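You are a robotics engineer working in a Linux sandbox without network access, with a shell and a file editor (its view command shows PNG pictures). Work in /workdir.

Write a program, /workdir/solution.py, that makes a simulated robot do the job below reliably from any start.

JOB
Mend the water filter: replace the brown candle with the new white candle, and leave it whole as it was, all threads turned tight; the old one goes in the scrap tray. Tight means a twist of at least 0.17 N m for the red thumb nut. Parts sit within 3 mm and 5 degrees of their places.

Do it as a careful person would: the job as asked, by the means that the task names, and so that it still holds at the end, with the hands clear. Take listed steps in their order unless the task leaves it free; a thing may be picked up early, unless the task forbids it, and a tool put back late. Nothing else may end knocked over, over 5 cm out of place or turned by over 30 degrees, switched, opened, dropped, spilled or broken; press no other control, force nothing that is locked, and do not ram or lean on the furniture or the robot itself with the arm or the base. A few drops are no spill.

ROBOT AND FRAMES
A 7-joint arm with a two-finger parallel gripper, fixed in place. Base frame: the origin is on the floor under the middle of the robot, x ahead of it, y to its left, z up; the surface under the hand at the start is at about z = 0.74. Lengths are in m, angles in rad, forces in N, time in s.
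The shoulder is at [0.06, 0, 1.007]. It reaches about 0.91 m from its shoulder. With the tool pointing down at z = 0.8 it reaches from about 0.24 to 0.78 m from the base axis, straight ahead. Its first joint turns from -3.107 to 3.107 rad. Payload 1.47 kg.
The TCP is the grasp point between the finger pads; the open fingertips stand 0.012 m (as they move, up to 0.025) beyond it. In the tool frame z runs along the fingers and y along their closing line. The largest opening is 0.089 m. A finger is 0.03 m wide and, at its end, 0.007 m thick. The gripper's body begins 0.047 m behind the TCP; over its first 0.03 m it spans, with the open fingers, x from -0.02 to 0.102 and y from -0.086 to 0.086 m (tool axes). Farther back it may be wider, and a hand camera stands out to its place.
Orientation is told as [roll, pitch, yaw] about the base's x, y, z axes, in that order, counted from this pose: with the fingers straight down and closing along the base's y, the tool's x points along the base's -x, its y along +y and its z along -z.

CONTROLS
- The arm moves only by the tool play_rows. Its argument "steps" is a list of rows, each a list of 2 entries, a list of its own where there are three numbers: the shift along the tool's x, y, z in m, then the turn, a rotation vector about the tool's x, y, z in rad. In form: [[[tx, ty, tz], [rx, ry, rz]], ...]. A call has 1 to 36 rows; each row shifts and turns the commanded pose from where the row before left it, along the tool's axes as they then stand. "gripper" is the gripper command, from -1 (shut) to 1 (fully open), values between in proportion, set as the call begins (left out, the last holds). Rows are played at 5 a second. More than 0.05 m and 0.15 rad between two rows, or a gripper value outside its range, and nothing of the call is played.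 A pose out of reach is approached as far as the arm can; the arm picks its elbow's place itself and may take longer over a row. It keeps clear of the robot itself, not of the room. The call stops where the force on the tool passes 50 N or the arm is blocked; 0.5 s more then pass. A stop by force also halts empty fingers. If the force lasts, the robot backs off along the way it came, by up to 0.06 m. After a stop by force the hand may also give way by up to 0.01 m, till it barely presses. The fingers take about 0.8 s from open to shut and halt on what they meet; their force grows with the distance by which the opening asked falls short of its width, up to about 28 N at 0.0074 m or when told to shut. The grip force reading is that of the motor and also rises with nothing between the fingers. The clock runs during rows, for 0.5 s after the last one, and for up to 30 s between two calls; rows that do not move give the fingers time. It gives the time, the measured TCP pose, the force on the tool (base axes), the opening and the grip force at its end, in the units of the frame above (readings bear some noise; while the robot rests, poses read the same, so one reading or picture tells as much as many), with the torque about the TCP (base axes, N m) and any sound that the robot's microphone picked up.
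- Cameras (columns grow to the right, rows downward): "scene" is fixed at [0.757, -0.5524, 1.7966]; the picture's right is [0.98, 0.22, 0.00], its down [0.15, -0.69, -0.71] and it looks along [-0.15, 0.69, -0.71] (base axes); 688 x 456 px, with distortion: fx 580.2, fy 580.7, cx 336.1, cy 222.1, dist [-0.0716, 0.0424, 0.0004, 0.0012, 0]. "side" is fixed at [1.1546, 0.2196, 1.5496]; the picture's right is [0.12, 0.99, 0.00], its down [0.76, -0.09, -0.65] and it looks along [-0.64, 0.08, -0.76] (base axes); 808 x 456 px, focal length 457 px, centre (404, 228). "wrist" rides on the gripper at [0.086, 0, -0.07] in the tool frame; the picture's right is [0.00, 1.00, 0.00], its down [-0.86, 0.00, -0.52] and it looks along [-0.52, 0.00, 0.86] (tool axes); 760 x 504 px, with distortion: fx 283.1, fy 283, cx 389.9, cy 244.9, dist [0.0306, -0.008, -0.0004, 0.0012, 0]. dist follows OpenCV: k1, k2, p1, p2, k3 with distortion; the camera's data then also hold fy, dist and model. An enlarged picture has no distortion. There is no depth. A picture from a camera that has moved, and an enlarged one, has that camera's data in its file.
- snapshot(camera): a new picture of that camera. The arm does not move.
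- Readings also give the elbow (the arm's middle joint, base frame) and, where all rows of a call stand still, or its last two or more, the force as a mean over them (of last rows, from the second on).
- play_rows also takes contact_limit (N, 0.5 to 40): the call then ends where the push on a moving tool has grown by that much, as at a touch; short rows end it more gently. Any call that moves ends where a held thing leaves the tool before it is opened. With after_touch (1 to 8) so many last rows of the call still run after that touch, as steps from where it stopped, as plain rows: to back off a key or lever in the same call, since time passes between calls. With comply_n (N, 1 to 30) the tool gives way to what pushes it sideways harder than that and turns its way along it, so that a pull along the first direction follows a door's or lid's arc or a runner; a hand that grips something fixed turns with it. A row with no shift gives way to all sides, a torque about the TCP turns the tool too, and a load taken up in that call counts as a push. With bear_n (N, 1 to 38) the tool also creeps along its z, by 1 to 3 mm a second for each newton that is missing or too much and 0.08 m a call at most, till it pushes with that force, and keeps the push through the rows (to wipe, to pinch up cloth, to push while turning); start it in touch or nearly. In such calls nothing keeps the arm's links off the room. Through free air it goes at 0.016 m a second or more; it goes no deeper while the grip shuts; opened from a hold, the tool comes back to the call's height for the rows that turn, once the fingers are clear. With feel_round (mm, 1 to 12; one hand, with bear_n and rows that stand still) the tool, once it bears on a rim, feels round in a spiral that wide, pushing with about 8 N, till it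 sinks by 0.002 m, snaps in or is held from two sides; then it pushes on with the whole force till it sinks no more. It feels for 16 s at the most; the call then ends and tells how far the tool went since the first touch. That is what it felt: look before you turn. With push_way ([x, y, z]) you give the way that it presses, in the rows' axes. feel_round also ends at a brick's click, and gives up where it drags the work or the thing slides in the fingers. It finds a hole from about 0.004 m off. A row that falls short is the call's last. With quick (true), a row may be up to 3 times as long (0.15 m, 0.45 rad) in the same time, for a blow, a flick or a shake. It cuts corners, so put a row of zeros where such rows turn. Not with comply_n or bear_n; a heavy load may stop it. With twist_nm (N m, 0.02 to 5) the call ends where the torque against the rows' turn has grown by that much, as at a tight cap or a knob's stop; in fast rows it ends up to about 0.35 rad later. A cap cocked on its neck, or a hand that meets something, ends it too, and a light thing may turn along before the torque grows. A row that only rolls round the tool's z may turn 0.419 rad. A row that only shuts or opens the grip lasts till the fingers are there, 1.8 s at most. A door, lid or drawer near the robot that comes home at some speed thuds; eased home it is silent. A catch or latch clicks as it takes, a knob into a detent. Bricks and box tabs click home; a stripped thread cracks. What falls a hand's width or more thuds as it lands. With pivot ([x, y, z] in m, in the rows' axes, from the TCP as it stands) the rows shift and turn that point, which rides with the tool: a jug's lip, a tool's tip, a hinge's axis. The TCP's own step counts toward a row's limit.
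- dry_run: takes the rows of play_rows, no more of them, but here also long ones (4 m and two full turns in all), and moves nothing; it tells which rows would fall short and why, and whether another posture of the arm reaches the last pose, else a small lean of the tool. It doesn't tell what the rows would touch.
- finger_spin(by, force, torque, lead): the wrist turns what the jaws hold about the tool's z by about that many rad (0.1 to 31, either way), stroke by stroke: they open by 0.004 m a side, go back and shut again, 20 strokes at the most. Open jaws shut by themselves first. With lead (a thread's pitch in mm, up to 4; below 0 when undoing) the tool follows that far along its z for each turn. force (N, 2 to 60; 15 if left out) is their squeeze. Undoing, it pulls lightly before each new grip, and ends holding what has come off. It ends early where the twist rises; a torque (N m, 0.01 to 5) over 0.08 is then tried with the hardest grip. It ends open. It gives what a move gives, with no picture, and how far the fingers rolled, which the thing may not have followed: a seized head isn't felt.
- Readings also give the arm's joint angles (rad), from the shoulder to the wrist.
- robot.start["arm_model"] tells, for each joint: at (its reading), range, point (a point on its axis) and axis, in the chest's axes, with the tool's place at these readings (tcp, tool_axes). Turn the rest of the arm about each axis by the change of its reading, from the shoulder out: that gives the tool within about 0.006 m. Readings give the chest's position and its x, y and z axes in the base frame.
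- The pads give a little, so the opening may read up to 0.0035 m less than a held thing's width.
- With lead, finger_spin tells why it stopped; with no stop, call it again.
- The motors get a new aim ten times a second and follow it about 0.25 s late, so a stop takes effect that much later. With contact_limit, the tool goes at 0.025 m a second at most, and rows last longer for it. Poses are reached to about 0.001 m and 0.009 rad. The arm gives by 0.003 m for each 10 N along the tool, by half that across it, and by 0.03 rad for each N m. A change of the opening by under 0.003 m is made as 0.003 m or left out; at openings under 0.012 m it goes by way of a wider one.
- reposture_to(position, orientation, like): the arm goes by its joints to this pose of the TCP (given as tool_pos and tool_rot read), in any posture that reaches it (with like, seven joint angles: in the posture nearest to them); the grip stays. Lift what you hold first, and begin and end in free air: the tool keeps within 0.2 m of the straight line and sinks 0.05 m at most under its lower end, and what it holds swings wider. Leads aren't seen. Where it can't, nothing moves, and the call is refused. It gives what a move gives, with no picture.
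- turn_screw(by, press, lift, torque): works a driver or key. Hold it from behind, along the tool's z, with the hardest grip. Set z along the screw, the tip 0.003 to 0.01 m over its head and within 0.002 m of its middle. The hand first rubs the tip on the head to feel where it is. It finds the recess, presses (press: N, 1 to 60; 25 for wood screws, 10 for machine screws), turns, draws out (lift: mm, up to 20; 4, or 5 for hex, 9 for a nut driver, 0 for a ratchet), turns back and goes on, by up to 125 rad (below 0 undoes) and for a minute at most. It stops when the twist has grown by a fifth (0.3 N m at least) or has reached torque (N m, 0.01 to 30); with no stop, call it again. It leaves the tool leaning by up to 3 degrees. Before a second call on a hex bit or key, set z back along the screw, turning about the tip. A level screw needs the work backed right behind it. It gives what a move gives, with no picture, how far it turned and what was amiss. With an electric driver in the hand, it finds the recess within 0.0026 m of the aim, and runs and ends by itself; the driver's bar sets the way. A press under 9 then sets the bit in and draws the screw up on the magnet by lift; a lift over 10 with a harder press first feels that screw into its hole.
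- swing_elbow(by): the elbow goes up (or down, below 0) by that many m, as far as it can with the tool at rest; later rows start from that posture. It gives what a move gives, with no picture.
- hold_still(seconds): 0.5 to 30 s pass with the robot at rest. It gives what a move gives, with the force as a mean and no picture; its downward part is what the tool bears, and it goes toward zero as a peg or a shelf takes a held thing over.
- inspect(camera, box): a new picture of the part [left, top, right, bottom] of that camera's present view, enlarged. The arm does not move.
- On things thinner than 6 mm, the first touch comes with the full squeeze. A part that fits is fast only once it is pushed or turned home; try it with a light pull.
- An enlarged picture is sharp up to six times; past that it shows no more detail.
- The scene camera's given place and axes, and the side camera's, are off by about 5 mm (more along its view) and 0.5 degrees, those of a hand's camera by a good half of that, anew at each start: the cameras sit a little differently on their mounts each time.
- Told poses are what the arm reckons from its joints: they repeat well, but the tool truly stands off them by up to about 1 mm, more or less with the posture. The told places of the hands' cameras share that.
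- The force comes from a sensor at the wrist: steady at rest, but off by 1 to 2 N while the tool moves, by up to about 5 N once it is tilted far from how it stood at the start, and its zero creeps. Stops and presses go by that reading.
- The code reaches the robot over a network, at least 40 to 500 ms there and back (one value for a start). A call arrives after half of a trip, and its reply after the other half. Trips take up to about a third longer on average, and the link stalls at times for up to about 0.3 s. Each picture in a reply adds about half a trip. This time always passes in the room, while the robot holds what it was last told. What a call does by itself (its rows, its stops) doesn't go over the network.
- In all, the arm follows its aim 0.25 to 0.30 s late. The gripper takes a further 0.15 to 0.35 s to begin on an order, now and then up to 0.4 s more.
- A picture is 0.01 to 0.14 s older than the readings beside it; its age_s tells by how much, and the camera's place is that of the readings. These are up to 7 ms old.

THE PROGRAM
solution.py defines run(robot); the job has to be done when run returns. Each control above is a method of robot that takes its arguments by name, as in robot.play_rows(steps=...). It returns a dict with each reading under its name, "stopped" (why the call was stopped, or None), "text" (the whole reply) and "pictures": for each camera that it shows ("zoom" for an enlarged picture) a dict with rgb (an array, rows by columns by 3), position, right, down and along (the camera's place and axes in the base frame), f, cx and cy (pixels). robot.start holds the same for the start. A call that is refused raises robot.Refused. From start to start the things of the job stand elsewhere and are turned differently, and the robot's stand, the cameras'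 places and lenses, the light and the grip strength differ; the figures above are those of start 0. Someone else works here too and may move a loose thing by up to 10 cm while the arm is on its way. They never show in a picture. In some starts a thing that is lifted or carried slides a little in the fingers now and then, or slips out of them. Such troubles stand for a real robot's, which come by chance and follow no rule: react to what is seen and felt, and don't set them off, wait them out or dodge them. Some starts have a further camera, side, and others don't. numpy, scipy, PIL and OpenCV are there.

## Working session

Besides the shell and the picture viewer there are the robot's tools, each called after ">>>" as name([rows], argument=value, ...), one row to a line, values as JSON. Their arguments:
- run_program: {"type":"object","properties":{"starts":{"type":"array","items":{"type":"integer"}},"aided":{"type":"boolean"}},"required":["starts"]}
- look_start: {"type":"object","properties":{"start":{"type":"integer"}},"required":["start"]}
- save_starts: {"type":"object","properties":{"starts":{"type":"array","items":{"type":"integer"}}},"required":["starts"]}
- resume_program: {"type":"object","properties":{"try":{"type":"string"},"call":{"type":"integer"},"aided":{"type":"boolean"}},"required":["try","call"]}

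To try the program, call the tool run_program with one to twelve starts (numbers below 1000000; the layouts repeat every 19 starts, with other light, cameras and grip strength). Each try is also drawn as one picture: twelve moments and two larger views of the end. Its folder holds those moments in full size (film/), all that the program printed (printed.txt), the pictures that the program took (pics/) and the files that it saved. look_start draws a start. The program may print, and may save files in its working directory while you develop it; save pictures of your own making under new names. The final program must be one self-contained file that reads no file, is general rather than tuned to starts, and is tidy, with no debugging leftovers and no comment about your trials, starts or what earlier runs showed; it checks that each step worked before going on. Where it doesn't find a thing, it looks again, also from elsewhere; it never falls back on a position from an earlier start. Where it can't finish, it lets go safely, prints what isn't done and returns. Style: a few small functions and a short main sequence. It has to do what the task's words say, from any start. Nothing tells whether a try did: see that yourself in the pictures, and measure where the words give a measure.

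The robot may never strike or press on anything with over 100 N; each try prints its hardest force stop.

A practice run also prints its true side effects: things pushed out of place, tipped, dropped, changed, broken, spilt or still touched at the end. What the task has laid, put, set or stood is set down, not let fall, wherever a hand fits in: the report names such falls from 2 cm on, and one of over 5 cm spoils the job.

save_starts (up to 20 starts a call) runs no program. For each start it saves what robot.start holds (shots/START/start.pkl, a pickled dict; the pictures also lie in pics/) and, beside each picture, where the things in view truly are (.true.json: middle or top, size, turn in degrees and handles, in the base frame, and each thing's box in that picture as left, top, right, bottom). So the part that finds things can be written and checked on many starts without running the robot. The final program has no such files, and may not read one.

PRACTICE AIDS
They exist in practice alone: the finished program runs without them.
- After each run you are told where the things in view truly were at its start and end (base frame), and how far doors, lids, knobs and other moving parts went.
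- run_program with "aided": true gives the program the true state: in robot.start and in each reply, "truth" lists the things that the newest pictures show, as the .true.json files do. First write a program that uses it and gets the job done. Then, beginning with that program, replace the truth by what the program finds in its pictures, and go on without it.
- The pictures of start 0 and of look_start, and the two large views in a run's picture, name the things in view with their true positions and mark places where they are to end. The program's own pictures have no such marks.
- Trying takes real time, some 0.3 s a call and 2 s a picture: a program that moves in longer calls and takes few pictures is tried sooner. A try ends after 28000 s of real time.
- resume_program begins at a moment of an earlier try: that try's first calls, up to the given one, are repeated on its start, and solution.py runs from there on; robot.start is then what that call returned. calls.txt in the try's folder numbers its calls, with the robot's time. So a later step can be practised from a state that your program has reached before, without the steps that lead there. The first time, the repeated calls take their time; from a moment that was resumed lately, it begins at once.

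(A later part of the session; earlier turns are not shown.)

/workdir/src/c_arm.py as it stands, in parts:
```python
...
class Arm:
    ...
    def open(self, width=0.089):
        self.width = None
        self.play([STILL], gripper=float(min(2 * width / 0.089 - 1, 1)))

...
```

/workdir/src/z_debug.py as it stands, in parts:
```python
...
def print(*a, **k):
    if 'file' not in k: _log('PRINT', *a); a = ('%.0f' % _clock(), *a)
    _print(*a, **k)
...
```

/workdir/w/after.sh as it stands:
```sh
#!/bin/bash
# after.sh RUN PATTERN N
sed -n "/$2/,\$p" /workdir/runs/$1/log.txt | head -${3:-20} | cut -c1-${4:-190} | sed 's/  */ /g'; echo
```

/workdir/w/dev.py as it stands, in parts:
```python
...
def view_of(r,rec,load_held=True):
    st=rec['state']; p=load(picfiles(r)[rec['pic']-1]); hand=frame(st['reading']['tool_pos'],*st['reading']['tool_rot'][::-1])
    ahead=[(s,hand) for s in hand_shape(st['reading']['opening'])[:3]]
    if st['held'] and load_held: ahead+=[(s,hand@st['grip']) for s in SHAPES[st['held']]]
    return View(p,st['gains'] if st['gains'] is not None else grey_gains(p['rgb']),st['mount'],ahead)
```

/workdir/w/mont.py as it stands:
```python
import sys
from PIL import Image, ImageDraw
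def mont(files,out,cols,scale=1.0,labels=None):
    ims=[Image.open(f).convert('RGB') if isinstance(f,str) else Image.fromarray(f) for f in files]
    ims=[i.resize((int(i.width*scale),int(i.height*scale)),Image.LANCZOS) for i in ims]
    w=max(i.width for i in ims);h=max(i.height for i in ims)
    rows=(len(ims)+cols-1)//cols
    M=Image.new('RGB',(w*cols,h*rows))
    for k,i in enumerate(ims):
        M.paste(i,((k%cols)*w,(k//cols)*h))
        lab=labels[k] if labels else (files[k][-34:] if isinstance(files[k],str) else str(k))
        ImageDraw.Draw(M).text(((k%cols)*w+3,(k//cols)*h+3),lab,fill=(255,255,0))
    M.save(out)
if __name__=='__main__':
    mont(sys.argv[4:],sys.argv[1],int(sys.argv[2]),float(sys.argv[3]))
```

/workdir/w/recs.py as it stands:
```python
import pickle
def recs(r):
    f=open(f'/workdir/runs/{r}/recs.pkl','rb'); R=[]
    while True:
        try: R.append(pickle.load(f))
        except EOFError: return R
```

>>> run_program(starts=[41,42,43,44,45,46,47,48,49,50], aided=true)

```text
start 41: the program ran to its end; ended at 1047 s after 502 calls; force stops 0; side effects: none; picture: runs/026_start41/film.png
truly, at the start (base frame, m): filter base middle [0.575, 0.162, 0.814], turned -45.0 degrees; white candle middle [0.469, 0.345, 0.78], turned -18.0 degrees; filter housing middle [0.581, 0.167, 0.821], turned -45.0 degrees; red thumb nut middle [0.549, 0.2, 0.88], turned -45.0 degrees; red thumb nut middle [0.613, 0.134, 0.88], turned -45.0 degrees; brown candle middle [0.581, 0.167, 0.81], turned -45.0 degrees; scrap tray top [0.742, 0.034, 0.744], turned -44.0 degrees; milk powder sachet middle [0.507, 0.08, 0.748], turned -46.0 degrees; scrap tray middle [0.742, 0.034, 0.751], turned -44.0 degrees
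truly, at the end (base frame, m): filter base middle [0.571, 0.158, 0.814], turned -46.0 degrees; white candle middle [0.576, 0.163, 0.81], turned 95.0 degrees; filter housing middle [0.576, 0.163, 0.821], turned 135.0 degrees; red thumb nut middle [0.544, 0.196, 0.886], turned -162.0 degrees; red thumb nut middle [0.608, 0.13, 0.886], turned 178.0 degrees; brown candle middle [0.743, 0.035, 0.784], turned 107.0 degrees; scrap tray top [0.742, 0.034, 0.744], turned -44.0 degrees; milk powder sachet middle [0.503, 0.076, 0.748], turned -45.0 degrees; scrap tray middle [0.742, 0.034, 0.751], turned -44.0 degrees; can of kidney beans middle [0.831, 0.352, 0.908], turned 65.0 degrees; water filter leaflet middle [0.517, 0.479, 0.883], turned -47.0 degrees; trail meal pouch middle [0.881, 0.386, 0.838], turned -45.0 degrees; locking tab middle [0.834, 0.461, 1.001], turned to -0.0 degrees (shut 0.0, open 90.0); tall cardboard box middle [0.894, 0.398, 0.885], turned -45.0 degrees; locking tongue middle [0.826, 0.469, 1.017], turned to -6.0 degrees (shut 0.0, open 60.0); crank cap middle [0.951, 0.174, 0.747], turned 38.0 degrees
truly, parts that move: locking tongue turns from 0 (shut) to 60 (open) degrees: -6 at the start, -6 to -6 on the way, -6 at the end; locking tab turns from 0 (shut) to 90 (open) degrees: -0 at the start, -0 to -0 on the way, -0 at the end; cardboard box lid turns from 0 (shut) to 180 (open) degrees: 179.5 at the start, 179.5 to 179.5 on the way, 179.5 at the end; tuck flap turns from 0 (shut) to 90 (open) degrees: 3 at the start, 3 to 3 on the way, 3 at the end; lamp shade turns from -50 (shut) to 40 (open) degrees: 0 at the start, 0 to 0 on the way, 0 at the end; lamp gooseneck turns from -70 (shut) to 70 (open) degrees: -0 at the start, -0 to -0 on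 the way, -0 at the end; lamp button slides from 0 (shut) to 3 (open) mm: -0 at the start, -0 to -0 on the way, -0 at the end; lamp neck turns from -35 (shut) to 30 (open) degrees: 0.2 at the start, 0.2 to 0.2 on the way, 0.2 at the end
353 The right nut: injected slip. Trying again.
405 The housing: injected slip. Trying again.
504 The brown candle: injected slip. Trying again.
588 The white candle: it is no longer where it was. Trying again.
624 The white candle: it slipped in the fingers. Trying again.
789 The housing: injected slip. Trying again.
1043 Stopped: test ends. Not done: run down the left nut, run down the righ

start 42: the program ran to its end; ended at 1163 s after 611 calls; force stops 0; side effects: none; picture: runs/026_start42/film.png
truly, at the start (base frame, m): filter base middle [0.465, 0.294, 0.814], turned -41.0 degrees; white candle middle [0.375, 0.466, 0.78], turned -22.0 degrees; filter housing middle [0.47, 0.299, 0.821], turned -41.0 degrees; red thumb nut middle [0.435, 0.33, 0.88], turned -41.0 degrees; red thumb nut middle [0.504, 0.269, 0.88], turned -41.0 degrees; brown candle middle [0.47, 0.299, 0.81], turned -41.0 degrees; scrap tray top [0.667, 0.252, 0.744], turned -30.0 degrees; milk powder sachet middle [0.403, 0.208, 0.748], turned -42.0 degrees; water filter leaflet middle [0.481, 0.629, 0.883], turned -46.0 degrees
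truly, at the end (base frame, m): filter base middle [0.465, 0.293, 0.814], turned -42.0 degrees; white candle middle [0.47, 0.299, 0.81], turned -67.0 degrees; filter housing middle [0.657, 0.096, 0.791], turned -71.0 degrees; red thumb nut middle [0.358, 0.433, 0.747], turned 12.0 degrees; red thumb nut middle [0.573, 0.349, 0.747], turned 37.0 degrees; brown candle middle [0.666, 0.253, 0.784], turned -43.0 degrees; scrap tray top [0.667, 0.252, 0.744], turned -30.0 degrees; scrap tray middle [0.667, 0.252, 0.751], turned -30.0 degrees; milk powder sachet middle [0.402, 0.207, 0.748], turned -41.0 degrees; crank cap middle [0.88, 0.315, 0.747], turned 38.0 degrees
truly, parts that move: locking tongue turns from 0 (shut) to 60 (open) degrees: -6 at the start, -6 to -6 on the way, -6 at the end; locking tab turns from 0 (shut) to 90 (open) degrees: -0 at the start, -0 to -0 on the way, -0 at the end; cardboard box lid turns from 0 (shut) to 180 (open) degrees: 179.5 at the start, 179.5 to 179.5 on the way, 179.5 at the end; tuck flap turns from 0 (shut) to 90 (open) degrees: 3 at the start, 3 to 3 on the way, 3 at the end; lamp shade turns from -50 (shut) to 40 (open) degrees: 0 at the start, 0 to 0 on the way, 0 at the end; lamp gooseneck turns from -70 (shut) to 70 (open) degrees: -0 at the start, -0 to -0 on the way, -0 at the end; lamp neck turns from -35 (shut) to 30 (open) degrees: 0.2 at the start, 0.2 to 0.2 on the way, 0.2 at the end; lamp button slides from 0 (shut) to 3 (open) mm: -0 at the start, -0 to -0 on the way, -0 at the end
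223 The left nut: injected slip. Trying again.
415 The housing: injected slip. Trying again.
566 The white candle: injected slip. Trying again.
664 The left nut: injected slip. Trying again.
741 The left nut: the arm fell short. Trying again.
879 The housing: injected slip. Trying again.
926 The housing: the fingers did not close on it. Trying again.
955 The housing: the fingers did not close on it. Trying again.
984 The housing: the fingers did not close on it. Trying again.
1013 The housing: the fingers did not close on it. Trying again.
1042 The housing: the fingers did not close on it. Trying again.
1070 The housing: the fingers did not close on it. Trying again.
1099 The housing: the fingers did not close on it. Trying again.
1128 The housing: the fingers did not close on it. Trying again.
1157 The housing: the fingers did not close on it. Trying again.
1160 Stopped: the housing would not go to its place. Not done: put on the h

start 43: the program ran to its end; ended at 870 s after 490 calls; force stops 0; side effects: none; picture: runs/026_start43/film.png
truly, at the start (base frame, m): filter base middle [0.529, 0.314, 0.814], turned -37.0 degrees; white candle middle [0.382, 0.466, 0.78], turned -55.0 degrees; filter housing middle [0.534, 0.32, 0.821], turned -37.0 degrees; red thumb nut middle [0.497, 0.347, 0.88], turned -37.0 degrees; red thumb nut middle [0.571, 0.292, 0.88], turned -37.0 degrees; brown candle middle [0.534, 0.32, 0.81], turned -37.0 degrees; scrap tray top [0.657, 0.215, 0.744], turned -45.0 degrees; milk powder sachet middle [0.474, 0.223, 0.748], turned -37.0 degrees; scrap tray middle [0.657, 0.215, 0.751], turned -45.0 degrees
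truly, at the end (base frame, m): filter base middle [0.529, 0.306, 0.814], turned -38.0 degrees; white candle middle [0.534, 0.312, 0.81], turned -41.0 degrees; filter housing middle [0.533, 0.312, 0.821], turned 142.0 degrees; red thumb nut middle [0.497, 0.341, 0.886], turned -19.0 degrees; red thumb nut middle [0.57, 0.284, 0.886], turned -142.0 degrees; brown candle middle [0.657, 0.216, 0.784], turned 145.0 degrees; scrap tray top [0.657, 0.215, 0.744], turned -45.0 degrees; milk powder sachet middle [0.47, 0.218, 0.748], turned -36.0 degrees; scrap tray middle [0.657, 0.215, 0.751], turned -45.0 degrees; can of kidney beans middle [0.796, 0.529, 0.908], turned 65.0 degrees; water filter leaflet middle [0.46, 0.663, 0.883], turned -45.0 degrees; locking tab middle [0.799, 0.637, 1.001], turned to -0.0 degrees (shut 0.0, open 90.0); tall cardboard box middle [0.858, 0.575, 0.885], turned -45.0 degrees; locking tongue middle [0.79, 0.646, 1.017], turned to -6.0 degrees (shut 0.0, open 60.0); crank cap middle [0.916, 0.35, 0.747], turned 38.0 degrees; peanut bag middle [0.876, 0.594, 0.902], turned -45.0 degrees
truly, parts that move: locking tongue turns from 0 (shut) to 60 (open) degrees: -6 at the start, -6 to -6 on the way, -6 at the end; locking tab turns from 0 (shut) to 90 (open) degrees: -0 at the start, -0 to -0 on the way, -0 at the end; cardboard box lid turns from 0 (shut) to 180 (open) degrees: 179.5 at the start, 179.5 to 179.5 on the way, 179.5 at the end; tuck flap turns from 0 (shut) to 90 (open) degrees: 3 at the start, 3 to 3 on the way, 3 at the end; lamp shade turns from -50 (shut) to 40 (open) degrees: 0 at the start, 0 to 0 on the way, 0 at the end; lamp gooseneck turns from -70 (shut) to 70 (open) degrees: -0 at the start, -0 to -0 on the way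, -0 at the end; lamp neck turns from -35 (shut) to 30 (open) degrees: 0.2 at the start, 0.2 to 0.2 on the way, 0.2 at the end; lamp button slides from 0 (shut) to 3 (open) mm: -0 at the start, -0 to -0 on the way, -0 at the end
365 The housing: injected slip. Trying again.
451 The brown candle: injected slip. Trying again.
585 The housing: injected slip. Trying again.
865 Stopped: test ends. Not done: run down the left nut, run down the righ

start 44: the program ran to its end; ended at 1124 s after 648 calls; force stops 0; side effects: none; picture: runs/026_start44/film.png
truly, at the start (base frame, m): filter base middle [0.463, -0.245, 0.814], turned -84.0 degrees; white candle middle [0.488, -0.047, 0.78], turned -84.0 degrees; filter housing middle [0.47, -0.244, 0.821], turned -84.0 degrees; red thumb nut middle [0.466, -0.198, 0.88], turned -84.0 degrees; red thumb nut middle [0.475, -0.29, 0.88], turned -84.0 degrees; brown candle middle [0.47, -0.244, 0.81], turned -84.0 degrees; scrap tray top [0.486, -0.418, 0.744], turned -79.0 degrees; water filter leaflet middle [0.653, 0.013, 0.883], turned -85.0 degrees; lamp shade middle [0.677, 0.314, 0.979], turned to 0.0 degrees (shut -50.0, open 40.0); lamp gooseneck middle [0.657, 0.382, 0.967], turned to -0.0 degrees (shut -70.0, open 70.0)
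truly, at the end (base frame, m): filter base middle [0.463, -0.244, 0.814], turned -85.0 degrees; white candle middle [0.471, -0.244, 0.81], turned -42.0 degrees; filter housing middle [0.47, -0.244, 0.821], turned 95.0 degrees; red thumb nut middle [0.467, -0.198, 0.886], turned 82.0 degrees; red thumb nut middle [0.475, -0.289, 0.886], turned 95.0 degrees; brown candle middle [0.486, -0.418, 0.784], turned 83.0 degrees; scrap tray top [0.486, -0.418, 0.744], turned -79.0 degrees; milk powder sachet middle [0.358, -0.265, 0.748], turned -84.0 degrees; scrap tray middle [0.486, -0.418, 0.751], turned -79.0 degrees; water filter leaflet middle [0.653, 0.013, 0.883], turned -85.0 degrees; can of kidney beans middle [0.787, -0.289, 0.908], turned 20.0 degrees; locking tab middle [0.865, -0.215, 1.001], turned to -0.0 degrees (shut 0.0, open 90.0); tall cardboard box middle [0.863, -0.301, 0.885], turned -90.0 degrees; locking tongue middle [0.865, -0.203, 1.017], turned to -6.0 degrees (shut 0.0, open 60.0); crank cap middle [0.745, -0.5, 0.747], turned -8.0 degrees; peanut bag middle [0.889, -0.3, 0.902], turned -90.0 degrees
truly, parts that move: lamp shade turns from -50 (shut) to 40 (open) degrees: 0 at the start, 0 to 0 on the way, 0 at the end; lamp gooseneck turns from -70 (shut) to 70 (open) degrees: -0 at the start, -0 to -0 on the way, -0 at the end; locking tongue turns from 0 (shut) to 60 (open) degrees: -6 at the start, -6 to -6 on the way, -6 at the end; locking tab turns from 0 (shut) to 90 (open) degrees: -0 at the start, -0 to -0 on the way, -0 at the end; cardboard box lid turns from 0 (shut) to 180 (open) degrees: 179.5 at the start, 179.5 to 179.5 on the way, 179.5 at the end; tuck flap turns from 0 (shut) to 90 (open) degrees: 3 at the start, 3 to 3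 on the way, 3 at the end
208 The left nut: injected slip. Trying again.
335 The right nut: injected slip. Trying again.
381 The housing: injected slip. Trying again.
468 The brown candle: injected slip. Trying again.
556 The white candle: injected slip. Trying again.
646 The housing: injected slip. Trying again.
828 The right nut: injected slip. Trying again.
886 The right nut: it slipped in the fingers. Trying again.
1008 The right nut: the arm fell short. Trying again.
1061 The right nut: it slipped in the fingers. Trying again.
1122 Stopped: test ends. Not done: run down the left nut, run down the righ

start 45: the program ran to its end; ended at 667 s after 349 calls; force stops 0; side effects: none; picture: runs/026_start45/film.png
truly, at the start (base frame, m): filter base middle [0.434, 0.272, 0.814], turned -59.0 degrees; white candle middle [0.365, 0.391, 0.78], turned -44.0 degrees; filter housing middle [0.44, 0.276, 0.821], turned -59.0 degrees; red thumb nut middle [0.417, 0.315, 0.88], turned -59.0 degrees; red thumb nut middle [0.464, 0.236, 0.88], turned -59.0 degrees; brown candle middle [0.44, 0.276, 0.81], turned -59.0 degrees; scrap tray top [0.573, 0.157, 0.744], turned -50.0 degrees; milk powder sachet middle [0.348, 0.209, 0.748], turned -59.0 degrees; scrap tray middle [0.573, 0.157, 0.751], turned -50.0 degrees
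truly, at the end (base frame, m): filter base middle [0.433, 0.272, 0.814], turned -59.0 degrees; white candle middle [0.365, 0.391, 0.78], turned -44.0 degrees; filter housing middle [0.441, 0.275, 0.821], turned -59.0 degrees; red thumb nut middle [0.291, 0.396, 0.747], turned 179.0 degrees; red thumb nut middle [0.313, 0.423, 0.752], turned -178.0 degrees; brown candle middle [0.44, 0.276, 0.81], turned -59.0 degrees; scrap tray top [0.573, 0.157, 0.744], turned -50.0 degrees; milk powder sachet middle [0.348, 0.209, 0.748], turned -59.0 degrees; scrap tray middle [0.573, 0.157, 0.751], turned -50.0 degrees; water filter leaflet middle [0.42, 0.59, 0.883], turned -49.0 degrees; locking tab middle [0.728, 0.566, 1.001], turned to -0.0 degrees (shut 0.0, open 90.0); locking tongue middle [0.72, 0.575, 1.017], turned to -6.0 degrees (shut 0.0, open 60.0); tall cardboard box middle [0.788, 0.504, 0.885], turned -45.0 degrees; peanut bag middle [0.805, 0.523, 0.902], turned -45.0 degrees; crank cap middle [0.845, 0.279, 0.747], turned 37.0 degrees
truly, parts that move: locking tongue turns from 0 (shut) to 60 (open) degrees: -6 at the start, -6 to -6 on the way, -6 at the end; locking tab turns from 0 (shut) to 90 (open) degrees: -0 at the start, -0 to -0 on the way, -0 at the end; cardboard box lid turns from 0 (shut) to 180 (open) degrees: 179.5 at the start, 179.5 to 179.5 on the way, 179.5 at the end; tuck flap turns from 0 (shut) to 90 (open) degrees: 3 at the start, 3 to 3 on the way, 3 at the end; lamp shade turns from -50 (shut) to 40 (open) degrees: 0 at the start, 0 to 0 on the way, 0 at the end; lamp gooseneck turns from -70 (shut) to 70 (open) degrees: 0 at the start, 0 to 0 on the way, 0 at the end
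218 The left nut: injected slip. Trying again.
362 The right nut: injected slip. Trying again.
411 The housing: injected slip. Trying again.
439 The housing: it is no longer where it was. Trying again.
468 The housing: the fingers did not close on it. Trying again.
495 The housing: the fingers did not close on it. Trying again.
523 The housing: the fingers did not close on it. Trying again.
550 The housing: the fingers did not close on it. Trying again.
578 The housing: the fingers did not close on it. Trying again.
606 The housing: the fingers did not close on it. Trying again.
633 The housing: the fingers did not close on it. Trying again.
661 The housing: the fingers did not close on it. Trying again.
664 Stopped: the housing would not go to its place. Not done: take off the

start 46: the program ran to its end; ended at 1588 s after 776 calls; force stops 0; side effects: none; picture: runs/026_start46/film.png
truly, at the start (base frame, m): filter base middle [0.562, 0.274, 0.814], turned -39.0 degrees; white candle middle [0.464, 0.39, 0.78], turned -21.0 degrees; filter housing middle [0.567, 0.28, 0.821], turned -39.0 degrees; red thumb nut middle [0.531, 0.309, 0.88], turned -39.0 degrees; red thumb nut middle [0.602, 0.251, 0.88], turned -39.0 degrees; brown candle middle [0.567, 0.28, 0.81], turned -39.0 degrees; scrap tray top [0.692, 0.13, 0.744], turned -42.0 degrees
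truly, at the end (base frame, m): filter base middle [0.561, 0.274, 0.814], turned -39.0 degrees; white candle middle [0.566, 0.28, 0.81], turned -67.0 degrees; filter housing middle [0.566, 0.28, 0.821], turned 140.0 degrees; red thumb nut middle [0.531, 0.309, 0.886], turned 85.0 degrees; red thumb nut middle [0.602, 0.251, 0.886], turned -60.0 degrees; brown candle middle [0.691, 0.13, 0.784], turned 103.0 degrees; scrap tray top [0.692, 0.13, 0.744], turned -42.0 degrees; milk powder sachet middle [0.503, 0.186, 0.748], turned -39.0 degrees; scrap tray middle [0.692, 0.13, 0.751], turned -42.0 degrees; water filter leaflet middle [0.555, 0.572, 0.883], turned -46.0 degrees; locking tab middle [0.87, 0.567, 1.001], turned to -0.0 degrees (shut 0.0, open 90.0); locking tongue middle [0.861, 0.575, 1.017], turned to -6.0 degrees (shut 0.0, open 60.0); tall cardboard box middle [0.929, 0.505, 0.885], turned -45.0 degrees
truly, parts that move: locking tongue turns from 0 (shut) to 60 (open) degrees: -6 at the start, -6 to -6 on the way, -6 at the end; locking tab turns from 0 (shut) to 90 (open) degrees: -0 at the start, -0 to -0 on the way, -0 at the end; cardboard box lid turns from 0 (shut) to 180 (open) degrees: 179.5 at the start, 179.5 to 179.5 on the way, 179.5 at the end; lamp shade turns from -50 (shut) to 40 (open) degrees: 0 at the start, 0 to 0 on the way, 0 at the end; lamp button slides from 0 (shut) to 3 (open) mm: -0 at the start, -0 to -0 on the way, -0 at the end; tuck flap turns from 0 (shut) to 90 (open) degrees: 3 at the start, 3 to 3 on the way, 3 at the end; lamp neck turns from -35 (shut) to 30 (open) degrees: 0.2 at the start, 0.2 to 0.2 on the way, 0.2 at the end
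226 The left nut: injected slip. Trying again.
375 The right nut: injected slip. Trying again.
430 The housing: injected slip. Trying again.
536 The brown candle: injected slip. Trying again.
640 The white candle: injected slip. Trying again.
748 The left nut: injected slip. Trying again.
941 The right nut: injected slip. Trying again.
1093 The right nut: it slipped in the fingers. Trying again.
1411 The housing: it slipped in the fingers. Trying again.
1582 Stopped: test ends. Not done: run down the left nut, run down the righ

start 47: the program ran to its end; ended at 919 s after 530 calls; force stops 0; side effects: none; picture: runs/026_start47/film.png
truly, at the start (base frame, m): filter base middle [0.538, 0.328, 0.814], turned -43.0 degrees; white candle middle [0.436, 0.442, 0.78], turned -49.0 degrees; filter housing middle [0.543, 0.333, 0.821], turned -43.0 degrees; red thumb nut middle [0.509, 0.365, 0.88], turned -43.0 degrees; red thumb nut middle [0.577, 0.302, 0.88], turned -43.0 degrees; brown candle middle [0.543, 0.333, 0.81], turned -43.0 degrees; scrap tray top [0.625, 0.178, 0.744], turned -56.0 degrees; milk powder sachet middle [0.473, 0.243, 0.748], turned -43.0 degrees; water filter leaflet middle [0.49, 0.641, 0.883], turned -39.0 degrees
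truly, at the end (base frame, m): filter base middle [0.538, 0.328, 0.814], turned -42.0 degrees; white candle middle [0.543, 0.334, 0.81], turned -64.0 degrees; filter housing middle [0.543, 0.334, 0.821], turned 137.0 degrees; red thumb nut middle [0.509, 0.365, 0.886], turned 180.0 degrees; red thumb nut middle [0.577, 0.303, 0.886], turned -151.0 degrees; brown candle middle [0.625, 0.178, 0.784], turned 92.0 degrees; scrap tray top [0.625, 0.178, 0.744], turned -56.0 degrees; milk powder sachet middle [0.473, 0.243, 0.748], turned -43.0 degrees; scrap tray middle [0.625, 0.178, 0.751], turned -56.0 degrees; water filter leaflet middle [0.49, 0.641, 0.883], turned -39.0 degrees; locking tab middle [0.834, 0.602, 1.001], turned to -0.0 degrees (shut 0.0, open 90.0); locking tongue middle [0.826, 0.611, 1.017], turned to -6.0 degrees (shut 0.0, open 60.0); tall cardboard box middle [0.894, 0.54, 0.885], turned -45.0 degrees; peanut bag middle [0.911, 0.559, 0.902], turned -45.0 degrees
truly, parts that move: locking tongue turns from 0 (shut) to 60 (open) degrees: -6 at the start, -6 to -6 on the way, -6 at the end; locking tab turns from 0 (shut) to 90 (open) degrees: -0 at the start, -0 to -0 on the way, -0 at the end; lamp shade turns from -50 (shut) to 40 (open) degrees: 0 at the start, 0 to 0 on the way, 0 at the end; cardboard box lid turns from 0 (shut) to 180 (open) degrees: 179.5 at the start, 179.5 to 179.5 on the way, 179.5 at the end; lamp gooseneck turns from -70 (shut) to 70 (open) degrees: -0 at the start, -0 to -0 on the way, -0 at the end; lamp neck turns from -35 (shut) to 30 (open) degrees: 0.2 at the start, 0.2 to 0.2 on the way, 0.2 at the end
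401 The brown candle: injected slip. Trying again.
531 The housing: injected slip. Trying again.
625 The left nut: injected slip. Trying again.
719 The left nut: it is no longer where it was. Trying again.
859 The right nut: injected slip. Trying again.
916 Stopped: test ends. Not done: run down the left nut, run down the righ

start 48: the program ran to its end; ended at 438 s after 189 calls; force stops 0; side effects: none; picture: runs/026_start48/film.png
truly, at the start (base frame, m): filter base middle [0.536, 0.382, 0.814], turned -60.0 degrees; white candle middle [0.467, 0.539, 0.78], turned -9.0 degrees; filter housing middle [0.543, 0.386, 0.821], turned -60.0 degrees; red thumb nut middle [0.52, 0.426, 0.88], turned -60.0 degrees; red thumb nut middle [0.566, 0.346, 0.88], turned -60.0 degrees; brown candle middle [0.543, 0.386, 0.81], turned -60.0 degrees; scrap tray top [0.722, 0.241, 0.744], turned -62.0 degrees; milk powder sachet middle [0.449, 0.321, 0.748], turned -60.0 degrees
truly, at the end (base frame, m): filter base middle [0.536, 0.382, 0.814], turned -60.0 degrees; white candle middle [0.467, 0.539, 0.78], turned -9.0 degrees; filter housing middle [0.543, 0.386, 0.821], turned -60.0 degrees; red thumb nut middle [0.419, 0.432, 0.747], turned 168.0 degrees; red thumb nut middle [0.274, 0.564, 0.747], turned 164.0 degrees; brown candle middle [0.542, 0.386, 0.81], turned -60.0 degrees; scrap tray top [0.722, 0.241, 0.744], turned -62.0 degrees; milk powder sachet middle [0.449, 0.321, 0.748], turned -60.0 degrees; scrap tray middle [0.722, 0.241, 0.751], turned -62.0 degrees; water filter leaflet middle [0.537, 0.705, 0.883], turned -42.0 degrees; can of kidney beans middle [0.831, 0.565, 0.908], turned 65.0 degrees; trail meal pouch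 middle [0.881, 0.598, 0.838], turned -45.0 degrees; locking tab middle [0.834, 0.673, 1.001], turned to -0.0 degrees (shut 0.0, open 90.0); locking tongue middle [0.826, 0.681, 1.017], turned to -6.0 degrees (shut 0.0, open 60.0); tall cardboard box middle [0.894, 0.611, 0.885], turned -45.0 degrees; peanut bag middle [0.911, 0.629, 0.902], turned -45.0 degrees
truly, parts that move: locking tongue turns from 0 (shut) to 60 (open) degrees: -6 at the start, -6 to -6 on the way, -6 at the end; locking tab turns from 0 (shut) to 90 (open) degrees: -0 at the start, -0 to -0 on the way, -0 at the end; cardboard box lid turns from 0 (shut) to 180 (open) degrees: 179.5 at the start, 179.5 to 179.5 on the way, 179.5 at the end; tuck flap turns from 0 (shut) to 90 (open) degrees: 3 at the start, 3 to 3 on the way, 3 at the end; lamp shade turns from -50 (shut) to 40 (open) degrees: 0 at the start, 0 to 0 on the way, 0 at the end; lamp gooseneck turns from -70 (shut) to 70 (open) degrees: -0 at the start, -0 to -0 on the way, -0 at the end; lamp neck turns from -35 (shut) to 30 (open) degrees: 0.2 at the start, 0.2 to 0.2 on the way, 0.2 at the end
215 The left nut: injected slip. Trying again.
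412 The housing: injected slip. Trying again.
428 Stopped: the arm does not reach where the housing is or has to go. Not

start 49: the program ran to its end; ended at 1114 s after 577 calls; force stops 0; side effects: none; picture: runs/026_start49/film.png
truly, at the start (base frame, m): filter base middle [0.461, 0.27, 0.814], turned -37.0 degrees; white candle middle [0.383, 0.372, 0.78], turned -37.0 degrees; filter housing middle [0.466, 0.276, 0.821], turned -37.0 degrees; red thumb nut middle [0.429, 0.304, 0.88], turned -37.0 degrees; red thumb nut middle [0.502, 0.249, 0.88], turned -37.0 degrees; brown candle middle [0.466, 0.276, 0.81], turned -37.0 degrees; scrap tray top [0.648, 0.164, 0.744], turned -37.0 degrees; milk powder sachet middle [0.405, 0.18, 0.748], turned -37.0 degrees; scrap tray middle [0.648, 0.164, 0.751], turned -37.0 degrees; water filter leaflet middle [0.441, 0.596, 0.883], turned -44.0 degrees; can of kidney beans middle [0.725, 0.459, 0.908], turned 65.0 degrees
truly, at the end (base frame, m): filter base middle [0.463, 0.269, 0.814], turned -38.0 degrees; white candle middle [0.468, 0.275, 0.81], turned 115.0 degrees; filter housing middle [0.467, 0.274, 0.821], turned 142.0 degrees; red thumb nut middle [0.431, 0.303, 0.886], turned 153.0 degrees; red thumb nut middle [0.504, 0.247, 0.886], turned 159.0 degrees; brown candle middle [0.649, 0.164, 0.784], turned 114.0 degrees; scrap tray top [0.648, 0.164, 0.744], turned -37.0 degrees; milk powder sachet middle [0.404, 0.179, 0.748], turned -36.0 degrees; scrap tray middle [0.648, 0.164, 0.751], turned -37.0 degrees; can of kidney beans middle [0.725, 0.459, 0.908], turned 65.0 degrees; water filter leaflet middle [0.441, 0.596, 0.883], turned -44.0 degrees; locking tab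 middle [0.728, 0.567, 1.001], turned to -0.0 degrees (shut 0.0, open 90.0); locking tongue middle [0.72, 0.575, 1.017], turned to -6.0 degrees (shut 0.0, open 60.0); tall cardboard box middle [0.788, 0.504, 0.885], turned -45.0 degrees; crank cap middle [0.845, 0.28, 0.747], turned 38.0 degrees; peanut bag middle [0.805, 0.523, 0.902], turned -45.0 degrees
truly, parts that move: locking tongue turns from 0 (shut) to 60 (open) degrees: -6 at the start, -6 to -6 on the way, -6 at the end; locking tab turns from 0 (shut) to 90 (open) degrees: -0 at the start, -0 to -0 on the way, -0 at the end; cardboard box lid turns from 0 (shut) to 180 (open) degrees: 179.5 at the start, 179.5 to 179.5 on the way, 179.5 at the end; tuck flap turns from 0 (shut) to 90 (open) degrees: 3 at the start, 3 to 3 on the way, 3 at the end; lamp shade turns from -50 (shut) to 40 (open) degrees: 0 at the start, 0 to 0 on the way, 0 at the end; lamp neck turns from -35 (shut) to 30 (open) degrees: 0.2 at the start, 0.2 to 0.2 on the way, 0.2 at the end
212 The left nut: injected slip. Trying again.
398 The housing: injected slip. Trying again.
497 The brown candle: injected slip. Trying again.
589 The white candle: injected slip. Trying again.
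692 The housing: injected slip. Trying again.
793 The left nut: injected slip. Trying again.
1019 The right nut: injected slip. Trying again.
1110 Stopped: test ends. Not done: run down the left nut, run down the righ

start 50: the program ran to its end; ended at 1442 s after 711 calls; force stops 1, the hardest at 50 N; side effects: wf bowl on the floor; picture: runs/026_start50/film.png
truly, at the start (base frame, m): filter base middle [0.565, 0.181, 0.814], turned -12.0 degrees; white candle middle [0.488, 0.309, 0.78], turned -21.0 degrees; filter housing middle [0.567, 0.189, 0.821], turned -12.0 degrees; red thumb nut middle [0.522, 0.199, 0.88], turned -12.0 degrees; red thumb nut middle [0.612, 0.179, 0.88], turned -12.0 degrees; brown candle middle [0.567, 0.189, 0.81], turned -12.0 degrees; scrap tray top [0.782, 0.084, 0.744], turned -33.0 degrees; milk powder sachet middle [0.553, 0.076, 0.748], turned -13.0 degrees
truly, at the end (base frame, m): filter base middle [0.565, 0.181, 0.814], turned -12.0 degrees; white candle middle [0.567, 0.189, 0.81], turned -21.0 degrees; filter housing middle [0.256, 0.255, 0.028], turned 33.0 degrees; red thumb nut middle [0.512, 0.306, 0.747], turned -164.0 degrees; red thumb nut middle [0.352, 0.452, 0.747], turned -17.0 degrees; brown candle middle [0.786, 0.086, 0.784], turned -162.0 degrees; scrap tray top [0.782, 0.084, 0.744], turned -33.0 degrees; lamp shade middle [0.362, 0.736, 0.979], turned to 0.0 degrees (shut -50.0, open 40.0); lamp gooseneck middle [0.3, 0.77, 0.967], turned to -0.0 degrees (shut -70.0, open 70.0); lamp neck middle [0.252, 0.801, 0.913], turned to 0.2 degrees (shut -35.0, open 30.0); water filter leaflet middle [0.558, 0.513, 0.883], turned -42.0 degrees
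truly, parts that move: locking tongue turns from 0 (shut) to 60 (open) degrees: -6 at the start, -6 to -6 on the way, -6 at the end; locking tab turns from 0 (shut) to 90 (open) degrees: -0 at the start, -0 to -0 on the way, -0 at the end; cardboard box lid turns from 0 (shut) to 180 (open) degrees: 179.5 at the start, 179.5 to 179.5 on the way, 179.5 at the end; tuck flap turns from 0 (shut) to 90 (open) degrees: 3 at the start, 3 to 3 on the way, 3 at the end; lamp shade turns from -50 (shut) to 40 (open) degrees: 0 at the start, 0 to 0 on the way, 0 at the end; lamp neck turns from -35 (shut) to 30 (open) degrees: 0.2 at the start, 0.2 to 0.2 on the way, 0.2 at the end; lamp button slides from 0 (shut) to 3 (open) mm: -0 at the start, -0 to -0 on the way, -0 at the end; lamp gooseneck turns from -70 (shut) to 70 (open) degrees: -0 at the start, -0 to -0 on the way, -0 at the end
220 The left nut: injected slip. Trying again.
374 The right nut: injected slip. Trying again.
575 The left nut: the fingers met something on their way. Trying again.
606 The left nut: the fingers met something on their way. Trying again.
638 The left nut: the fingers met something on their way. Trying again.
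748 The left nut: the fingers met something on their way. Trying again.
1027 The right nut: it slipped in the fingers. Trying again.
1098 The right nut: the arm fell short. Trying again.
1255 The housing: injected slip. Trying again.
1438 Stopped: the housing is nowhere to be seen. Not done: put on the housi
```

```bash
cd /workdir; for r in 45 48; do w/after.sh 026_start$r "INJECT lift housing" 16 150; done; n=$(grep -n "INJECT" runs/026_start42/log.txt | tail -1 | cut -d: -f1); sed -n "$n,$((n+14))p" runs/026_start42/log.txt | cut -c1-150 | sed 's/  */ /g'
```

```text
 411.0 INJECT lift housing [0.4399, 0.2755, 0.9218] [('filter housing', [0.441, 0.275, 0.821], 0)]
 411.0 PRINT The housing: injected slip. Trying again.
 411.0 back_off 
 416.3 search housing 
 426.5 best blue+glass 168 3.4s 0.90 (0.3959 0.2501 0.9552 y2.12 t2.59) d106
 426.5 best blue+glass 165 2.6s 0.65 (0.4382 0.2730 0.7633 y2.12 t0.00) d107
 426.5 best blue+glass 3 0.1s 0.62 (0.4389 0.2743 0.7660 y-1.02 t0.00) d108
 426.5 true housing [-21.8 -11.6 90.2] tilt 0 149
 426.5 pick housing 
 426.5 choose 4 0.0s crowd 0.000 [0.422 0.265 0.927] [-2.59 -0.3 0. ] span 0.056
 439.1 fit blue+glass 0.86 (0.4301 0.2696 0.9642 y2.12 t3.02) d [34.2 19.5 8.9] d109
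 439.1 true housing [-5.6 -2.4 92. ] tilt 0 173
 439.1 PRINT The housing: it is no longer where it was. Trying again.
 439.1 back_off 
 447.2 fit blue+glass 0.84 (0.4368 0.2722 0.9649 y2.12 t3.09) d [6.7 2.6 0.8] d110
 447.2 true housing [-2.4 -1.2 92.5] tilt 0 177

 412.4 INJECT lift housing [0.5426, 0.3863, 0.9311] [('filter housing', [0.543, 0.386, 0.821], 0)]
 412.4 PRINT The housing: injected slip. Trying again.
 412.4 back_off 
 417.7 search housing 
 428.1 best blue+glass 166 3.2s 0.90 (0.5833 0.4085 0.7848 y2.10 t0.50) d091
 428.1 best blue+glass 163 2.5s 0.78 (0.5419 0.3856 0.7662 y2.09 t0.00) d092
 428.1 best blue+glass 3 0.1s 0.78 (0.5423 0.3859 0.7673 y-1.05 t0.00) d093
 428.1 true housing [18.6 10.7 8.9] tilt 0 29
 428.1 pick housing 
 428.1 PRINT Stopped: the arm does not reach where the housing is or has to go. Not
 428.1 give_up 
 428.1 back_off 
 436.4 back_off 

 878.8 INJECT lift housing [0.6575, 0.0964, 0.9025] [('filter housing', [0.657, 0.096, 0.791], 0)]
 878.8 PRINT The housing: injected slip. Trying again.
 878.8 back_off 
 884.1 search housing 
 887.9 best blue+glass 16 0.3s 0.86 (0.6559 0.0973 0.7400 y1.89 t0.00) d166
 901.9 best blue+glass 116 2.7s 0.81 (0.6055 0.0822 0.9219 y1.90 t2.57) d167
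 901.9 best blue+glass 113 2.1s 0.70 (0.6566 0.0962 0.7387 y1.89 t0.00) d168
 901.9 best blue+glass 3 0.0s 0.00 (0.4687 0.2998 0.7700 y-0.74 t0.00) d169
 901.9 true housing [-24.7 -6.4 87.6] tilt 0 147
 901.9 pick housing 
 901.9 choose 4 0.0s crowd 0.000 [0.636 0.091 0.894] [-2.81 -0.3 0. ] span 0.056
 912.9 fit blue+glass 0.72 (0.6127 0.0832 0.9247 y1.91 t2.69) d [7.2 1. 2.7] d170
 912.9 true housing [-22.9 -6.6 87.3] tilt 0 154
 925.5 PRINT The housing: the fingers did not close on it. Trying again.
 925.5 back_off 
```

```bash
cd /workdir; sed -n '/set_aside left nut/,$p' runs/026_start50/log.txt | grep -v "best \|fit " | cut -c1-200 | sed 's/  */ /g' | head -110
```

```text
 534.9 set_aside left nut 
 537.1 search left nut 
 553.4 true left nut [-0.5 -0.5 -0.8] tilt 14 16
 553.4 pick left nut 
 553.4 choose 216 0.1s crowd 0.157 [0.587 0.146 0.797] [-1.54 0.24 0. ] span 0.024
 567.9 true left nut [-0.7 -0.4 -0.8] tilt 14 16
 575.0 . 11 4 [0.5867, 0.1453, 0.8002] j7 -1.52 F [0.0, -0.1, 1.6] T 0.01 o 0.0376 0.3 stopped in row 11: the force on the tool changed b
 575.0 PRINT The left nut: the fingers met something on their way. Trying again.
 575.0 back_off 
 584.0 true left nut [-0.2 -0.5 -0.8] tilt 14 16
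 584.0 pick left nut 
 584.0 choose 216 0.1s crowd 0.127 [0.587 0.143 0.798] [-4.68 -0.35 0. ] span 0.024
 599.2 true left nut [-0.9 1.1 -0.8] tilt 14 16
 606.2 . 10 4 [0.5865, 0.1447, 0.7992] j7 1.318 F [0.2, -0.3, 1.5] T 0.0 o 0.0376 0.0 stopped in row 10: the force on the tool changed b
 606.2 PRINT The left nut: the fingers met something on their way. Trying again.
 606.2 back_off 
 620.0 true left nut [-0.2 -0.3 -0.8] tilt 14 16
 620.0 pick left nut 
 620.0 choose 216 0.1s crowd 0.157 [0.587 0.146 0.797] [-1.54 0.24 0. ] span 0.024
 630.5 true left nut [-0.3 -0.5 -0.8] tilt 14 16
 637.6 . 11 4 [0.5875, 0.1459, 0.8002] j7 -1.536 F [-0.2, -0.1, 1.9] T -0.01 o 0.0376 0.3 stopped in row 11: the force on the tool changed b
 637.6 PRINT The left nut: the fingers met something on their way. Trying again.
 637.6 back_off 
 646.6 true left nut [-0.3 -0.5 -0.8] tilt 14 16
 646.6 pick left nut 
 646.6 choose 216 0.1s crowd 0.127 [0.587 0.143 0.798] [-4.68 -0.35 0. ] span 0.024
 661.8 true left nut [-0.6 1.1 -0.8] tilt 14 16
 673.4 . 1 -1 [0.5852, 0.1443, 0.8] j7 1.316 F [0.5, -0.3, 3.7] T 0.01 o 0.024 27.5 stopped in row 1: the force on the tool passed its
 676.7 park (-0.0010 0.0000 -0.0307 y-0.29 t0.10)
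 676.7 choose 984 0.5s crowd 0.000 [0.54 0.306 0.771] [-1.54 -0.1 0. ] span 0.024
 681.6 true left nut [-61.7 144.8 134.7] tilt 15 6
 681.6 choose 348 0.2s crowd 0.000 [0.494 0.323 0.771] [-3.64 -0.1 0. ] span 0.024
 697.5 . 7 3 [0.4937, 0.3235, 0.7664] j7 1.105 F [-0.2, 0.1, 0.9] T -0.02 o 0.0249 0.0 stopped in row 7: the force on the tool changed by
 697.5 release (-0.0010 0.0000 -0.0307 y-0.29 t0.10)
 709.1 search left nut 
 726.5 true left nut [-0.7 0.4 -0.5] tilt 15 17
 726.5 pick left nut 
 726.5 choose 216 0.1s crowd 0.154 [0.585 0.146 0.797] [-1.54 0.24 0. ] span 0.024
 740.4 true left nut [-0.4 0.4 -0.5] tilt 15 17
 747.6 . 11 4 [0.5847, 0.1459, 0.8001] j7 -1.477 F [0.0, -0.2, 1.8] T 0.01 o 0.0381 1.2 stopped in row 11: the force on the tool changed b
 747.6 PRINT The left nut: the fingers met something on their way. Trying again.
 747.6 back_off 
 756.6 true left nut [-0.6 0.6 -0.5] tilt 15 17
 756.6 pick left nut 
 756.6 choose 216 0.1s crowd 0.124 [0.585 0.143 0.798] [-4.68 -0.35 0. ] span 0.024
 771.9 true left nut [-0.8 1.7 -0.5] tilt 15 17
 786.9 park (-0.0008 0.0000 -0.0305 y-1.77 t0.07)
 786.9 choose 924 0.5s crowd 0.000 [0.511 0.309 0.771] [-1.01 -0.07 0. ] span 0.024
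 791.7 true left nut [-0.3 1.2 -0.9] tilt 2 2
 791.7 choose 420 0.2s crowd 0.000 [0.512 0.306 0.77 ] [-5.2 -0.04 0. ] span 0.024
 806.6 . 7 3 [0.5126, 0.3068, 0.7688] j7 2.672 F [0.0, 0.4, 1.0] T 0.0 o 0.0231 27.7 stopped in row 7: the force on the tool changed by
 806.6 release (0.0004 0.0012 -0.0298 y-1.78 t0.04)
 822.4 true left nut [ 0.3 0.1 -0.4] tilt 0 0
 822.4 CALL 397
 822.4 set_aside right nut 
 825.3 true right nut [-0.4 0.2 0.6] tilt 180 180
 825.3 pick right nut 
 825.3 choose 144 0.1s crowd 0.000 [0.672 0.102 0.766] [-3.89 0. 0. ] span 0.024
 838.7 true right nut [0.4 0.3 0.6] tilt 180 180
 854.5 park (0.0001 -0.0000 -0.0106 y-2.10 t3.14)
 854.5 choose 924 0.4s crowd 0.008 [0.46 0.399 0.764] [-3.89 1.08 0. ] span 0.024
 859.0 true right nut [-0.9 0.2 -0.9] tilt 180 178
 859.0 choose 444 0.2s crowd 0.008 [0.456 0.403 0.764] [-3.89 1.08 0. ] span 0.024
 873.3 release (0.0013 0.0003 -0.0114 y-2.10 t3.11)
 886.9 true right nut [-0.8 -0.5 1.8] tilt 90 90
 886.9 pick right nut 
 886.9 choose 33 0.0s crowd 0.000 [0.459 0.398 0.771] [-0.9 -0.3 -0. ] span 0.024
 897.2 true right nut [-0.4 0.7 1.8] tilt 90 90
 912.9 park (-0.0088 -0.0000 -0.0157 y1.40 t1.87)
 912.9 choose 912 0.6s crowd 0.000 [0.395 0.432 0.769] [-1.42 -0.3 0. ] span 0.024
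 918.3 true right nut [-0.2 0. -0.3] tilt 107 94
 918.3 choose 456 0.3s crowd 0.000 [0.376 0.433 0.771] [-1.42 -0.08 -0. ] span 0.024
 933.2 . 7 3 [0.3761, 0.4331, 0.7728] j7 -0.506 F [-0.1, 0.3, 1.0] T -0.01 o 0.0235 28.1 stopped in row 6: the force on the tool changed by
 933.2 release (-0.0084 -0.0000 -0.0189 y1.53 t1.65)
 941.6 true right nut [-0.7 0.1 1.3] tilt 90 90
 941.6 pick right nut 
 941.6 choose 33 0.0s crowd 0.013 [0.378 0.434 0.771] [0.11 0. 0. ] span 0.015
 951.7 true right nut [-0.4 -0.1 1.3] tilt 90 90
 967.4 park (0.0000 0.0074 -0.0180 y0.01 t1.58)
 967.4 choose 924 0.6s crowd 0.000 [0.44 0.404 0.77 ] [-1.45 0. 0. ] span 0.015
 971.3 true right nut [ 1.2 0.8 -2.6] tilt 90 90
 971.3 choose 468 0.3s crowd 0.000 [0.44 0.406 0.773] [-1.45 0. 0. ] span 0.015
 988.1 . 7 3 [0.4385, 0.4057, 0.7711] j7 -0.644 F [0.0, 0.1, 1.3] T -0.02 o 0.0152 27.8 stopped in row 7: the force on the tool changed by
 988.1 release (0.0024 0.0078 -0.0216 y-0.00 t1.58)
 997.6 true right nut [ 0. -0.4 -2.5] tilt 90 90
 997.6 pick right nut 
 997.6 choose 33 0.0s crowd 0.036 [0.438 0.405 0.767] [0.12 0. 0. ] span 0.024
1007.6 true right nut [ 0.8 0.2 -2.5] tilt 90 90
1023.4 park (0.0097 -0.0000 -0.0178 y-1.57 t1.57)
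1023.4 choose 912 0.4s crowd 0.008 [0.358 0.438 0.764] [-3.55 1.08 0. ] span 0.024
1026.9 . 4 [0.3577, 0.4383, 0.934] j7 -2.117 F [0.7, 0.1, 0.6] T -0.02 o 0.0 22.5 stopped in row 4: the held thing left the tool; th
1026.9 PRINT The right nut: it slipped in the fingers. Trying again.
1026.9 back_off 
1031.6 search right nut 
1047.9 true right nut [-0.3 0.1 0.6] tilt 180 180
1047.9 pick right nut 
1047.9 choose 144 0.1s crowd 0.004 [0.412 0.484 0.769] [-0.49 -0.35 0. ] span 0.024
1063.2 true right nut [-0.5 -0.3 0.6] tilt 180 180
1078.9 park (0.0035 0.0000 -0.0165 y0.59 t2.80)
1078.9 choose 924 0.4s crowd 0.002 [0.47 0.386 0.765] [-0.49 1.08 -0. ] span 0.024
1083.1 true right nut [ 0.4 -0. -0.2] tilt 160 158
1083.1 choose 324 0.1s crowd 0.004 [0.458 0.394 0.764] [-0.49 1.08 -0. ] span 0.024
1097.8 PRINT The right nut: the arm fell short. Trying again.
1097.8 back_off 
1103.5 park (0.0038 0.0001 -0.0167 y0.62 t2.76)
1103.5 choose 888 0.4s crowd 0.004 [0.354 0.442 0.764] [-3.64 1.08 -0. ] span 0.024
1110.6 true right nut [0.4 0.2 0.2] tilt 160 158
1110.6 choose 516 0.2s crowd 0.003 [0.354 0.442 0.765] [-3.64 1.08 -0. ] span 0.024
1130.6 release (0.0038 0.0004 -0.0167 y0.63 t2.76)
1144.1 search right nut 
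```

```bash
cd /workdir; grep -n -B8 -A6 "INJECT lift housing" runs/026_start50/log.txt | tail -16 | cut -c1-200 | sed 's/  */ /g'; python3 -c "
from PIL import Image
import glob
a=[Image.open(glob.glob('runs/026_start%d/d%03d*'%k)[0]) for k in ((45,106),(45,108),(48,91),(48,93))]
W=1000
a=[i.resize((W,int(i.height*W/i.width))) for i in a]
m=Image.new('RGB',(W,sum(i.height for i in a)))
y=0
for i in a: m.paste(i,(0,y)); y+=i.height
m.save('w/m.png')"
```

```text
412-1225.3 CALL 608
413-1225.3 put_on housing 
414-1227.5 fit blue+glass 0.86 (0.3635 0.3243 0.7399 y-0.21 t0.00) d [ 0.1 -0.4 0. ] d199
415-1227.5 true housing [-0.5 0.3 0.4] tilt 0 0
416-1227.5 pick housing 
417-1227.5 choose 6 0.0s crowd 0.000 [0.364 0.324 0.829] [-0.21 0. 0. ] span 0.056
418-1234.8 fit blue+glass 0.86 (0.3636 0.3244 0.7399 y-0.21 t0.00) d [0.1 0.1 0. ] d200
419-1234.8 true housing [-0.4 0.4 0.4] tilt 0 0
420:1254.9 INJECT lift housing [0.364, 0.3235, 0.9772] [('filter housing', [0.134, 0.115, 0.103], 38)]
421-1254.9 PRINT The housing: injected slip. Trying again.
422-1254.9 back_off 
423-1258.5 search housing 
424-1263.6 best blue+glass 16 0.3s 0.44 (0.2634 0.3397 0.7670 y-2.06 t1.24) d201
425-1263.6 best blue+glass 16 0.3s 0.15 (0.3929 0.5241 0.7670 y0.99 t1.24) d202
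426-1275.9 best blue+glass 3 0.0s 0.00 (0.5662 0.1889 0.7700 y-0.23 t0.00) d203
```

View /workdir/w/m.png

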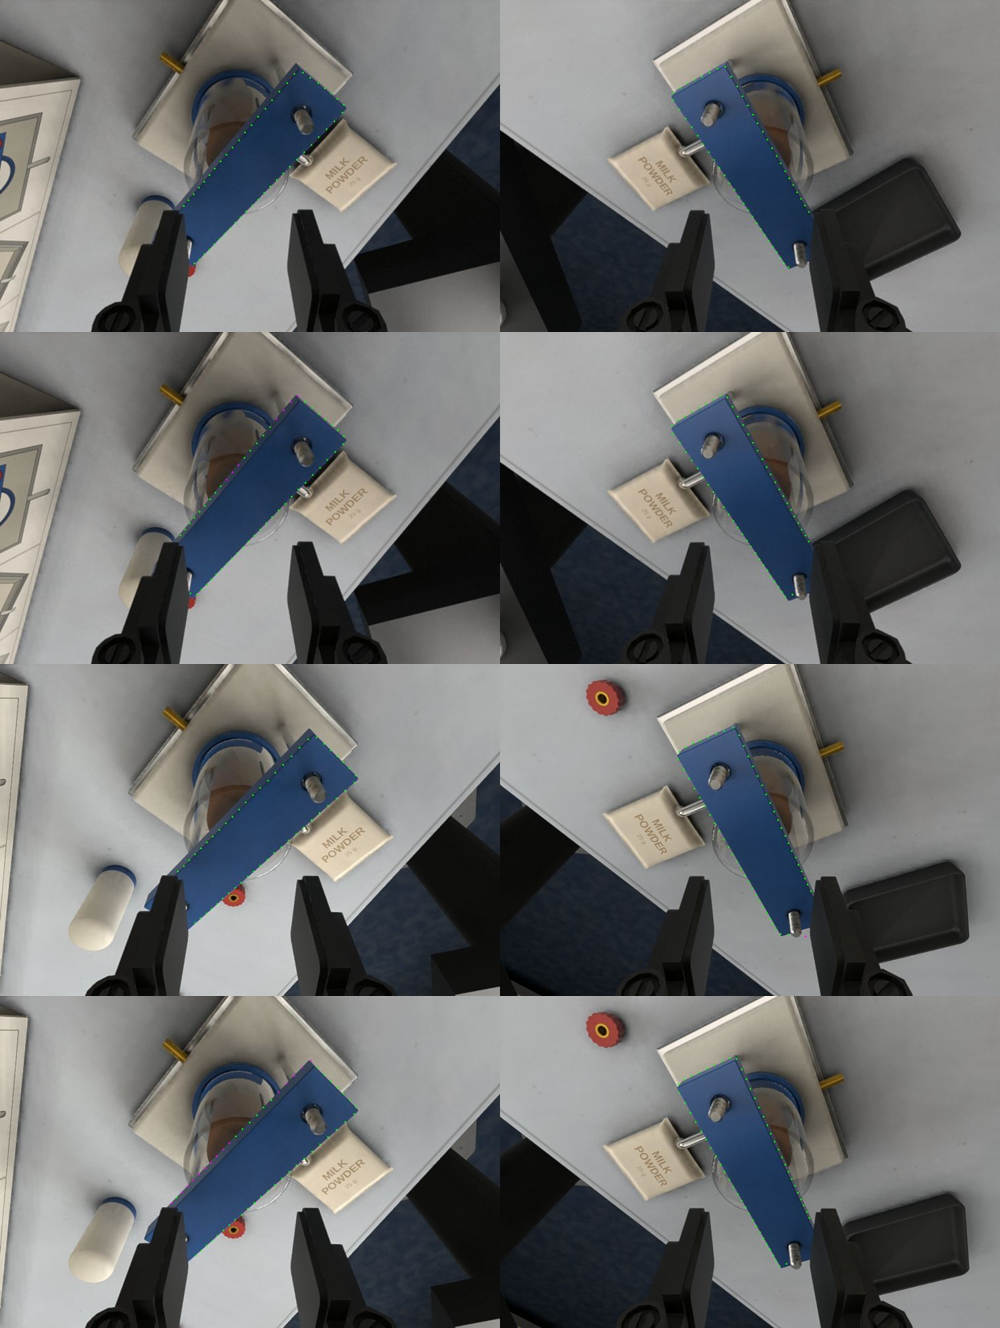

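```bash
cd /workdir; cat > w/t26.py <<'EOF'
exec(open('/workdir/w/dev.py').read())
ims=[]
for r in ('026_start45','026_start48','026_start42'):
    X=[x for x in recs(r) if x['kind']=='pic' and any(c[0]=='search' and c[1]=='housing' for c in x['chain']) and x['chain'][0][0]=='close_up']
    X=X[:2] if r!='026_start42' else X[-2:]
    row=[]
    for x in X[:1]:
        v=view_of(r,x); rr,g,b=cv2.split(cv2.GaussianBlur(v.rgb,(0,0),0.6)); q=(b-rr)/(b+40)
        row+=[np.clip(v.rgb*1.6,0,255).astype(np.uint8),cv2.applyColorMap(np.uint8(np.clip(q/0.5,0,1)*255),cv2.COLORMAP_JET)[...,::-1]]
        print(r,x['pic'])
    ims.append(np.hstack([cv2.resize(i,(600,398)) for i in row]))
Image.fromarray(np.vstack(ims)).save('w/m.png')
EOF
python3 w/t26.py
```

```text
026_start45 28
026_start48 27
026_start42 71
```

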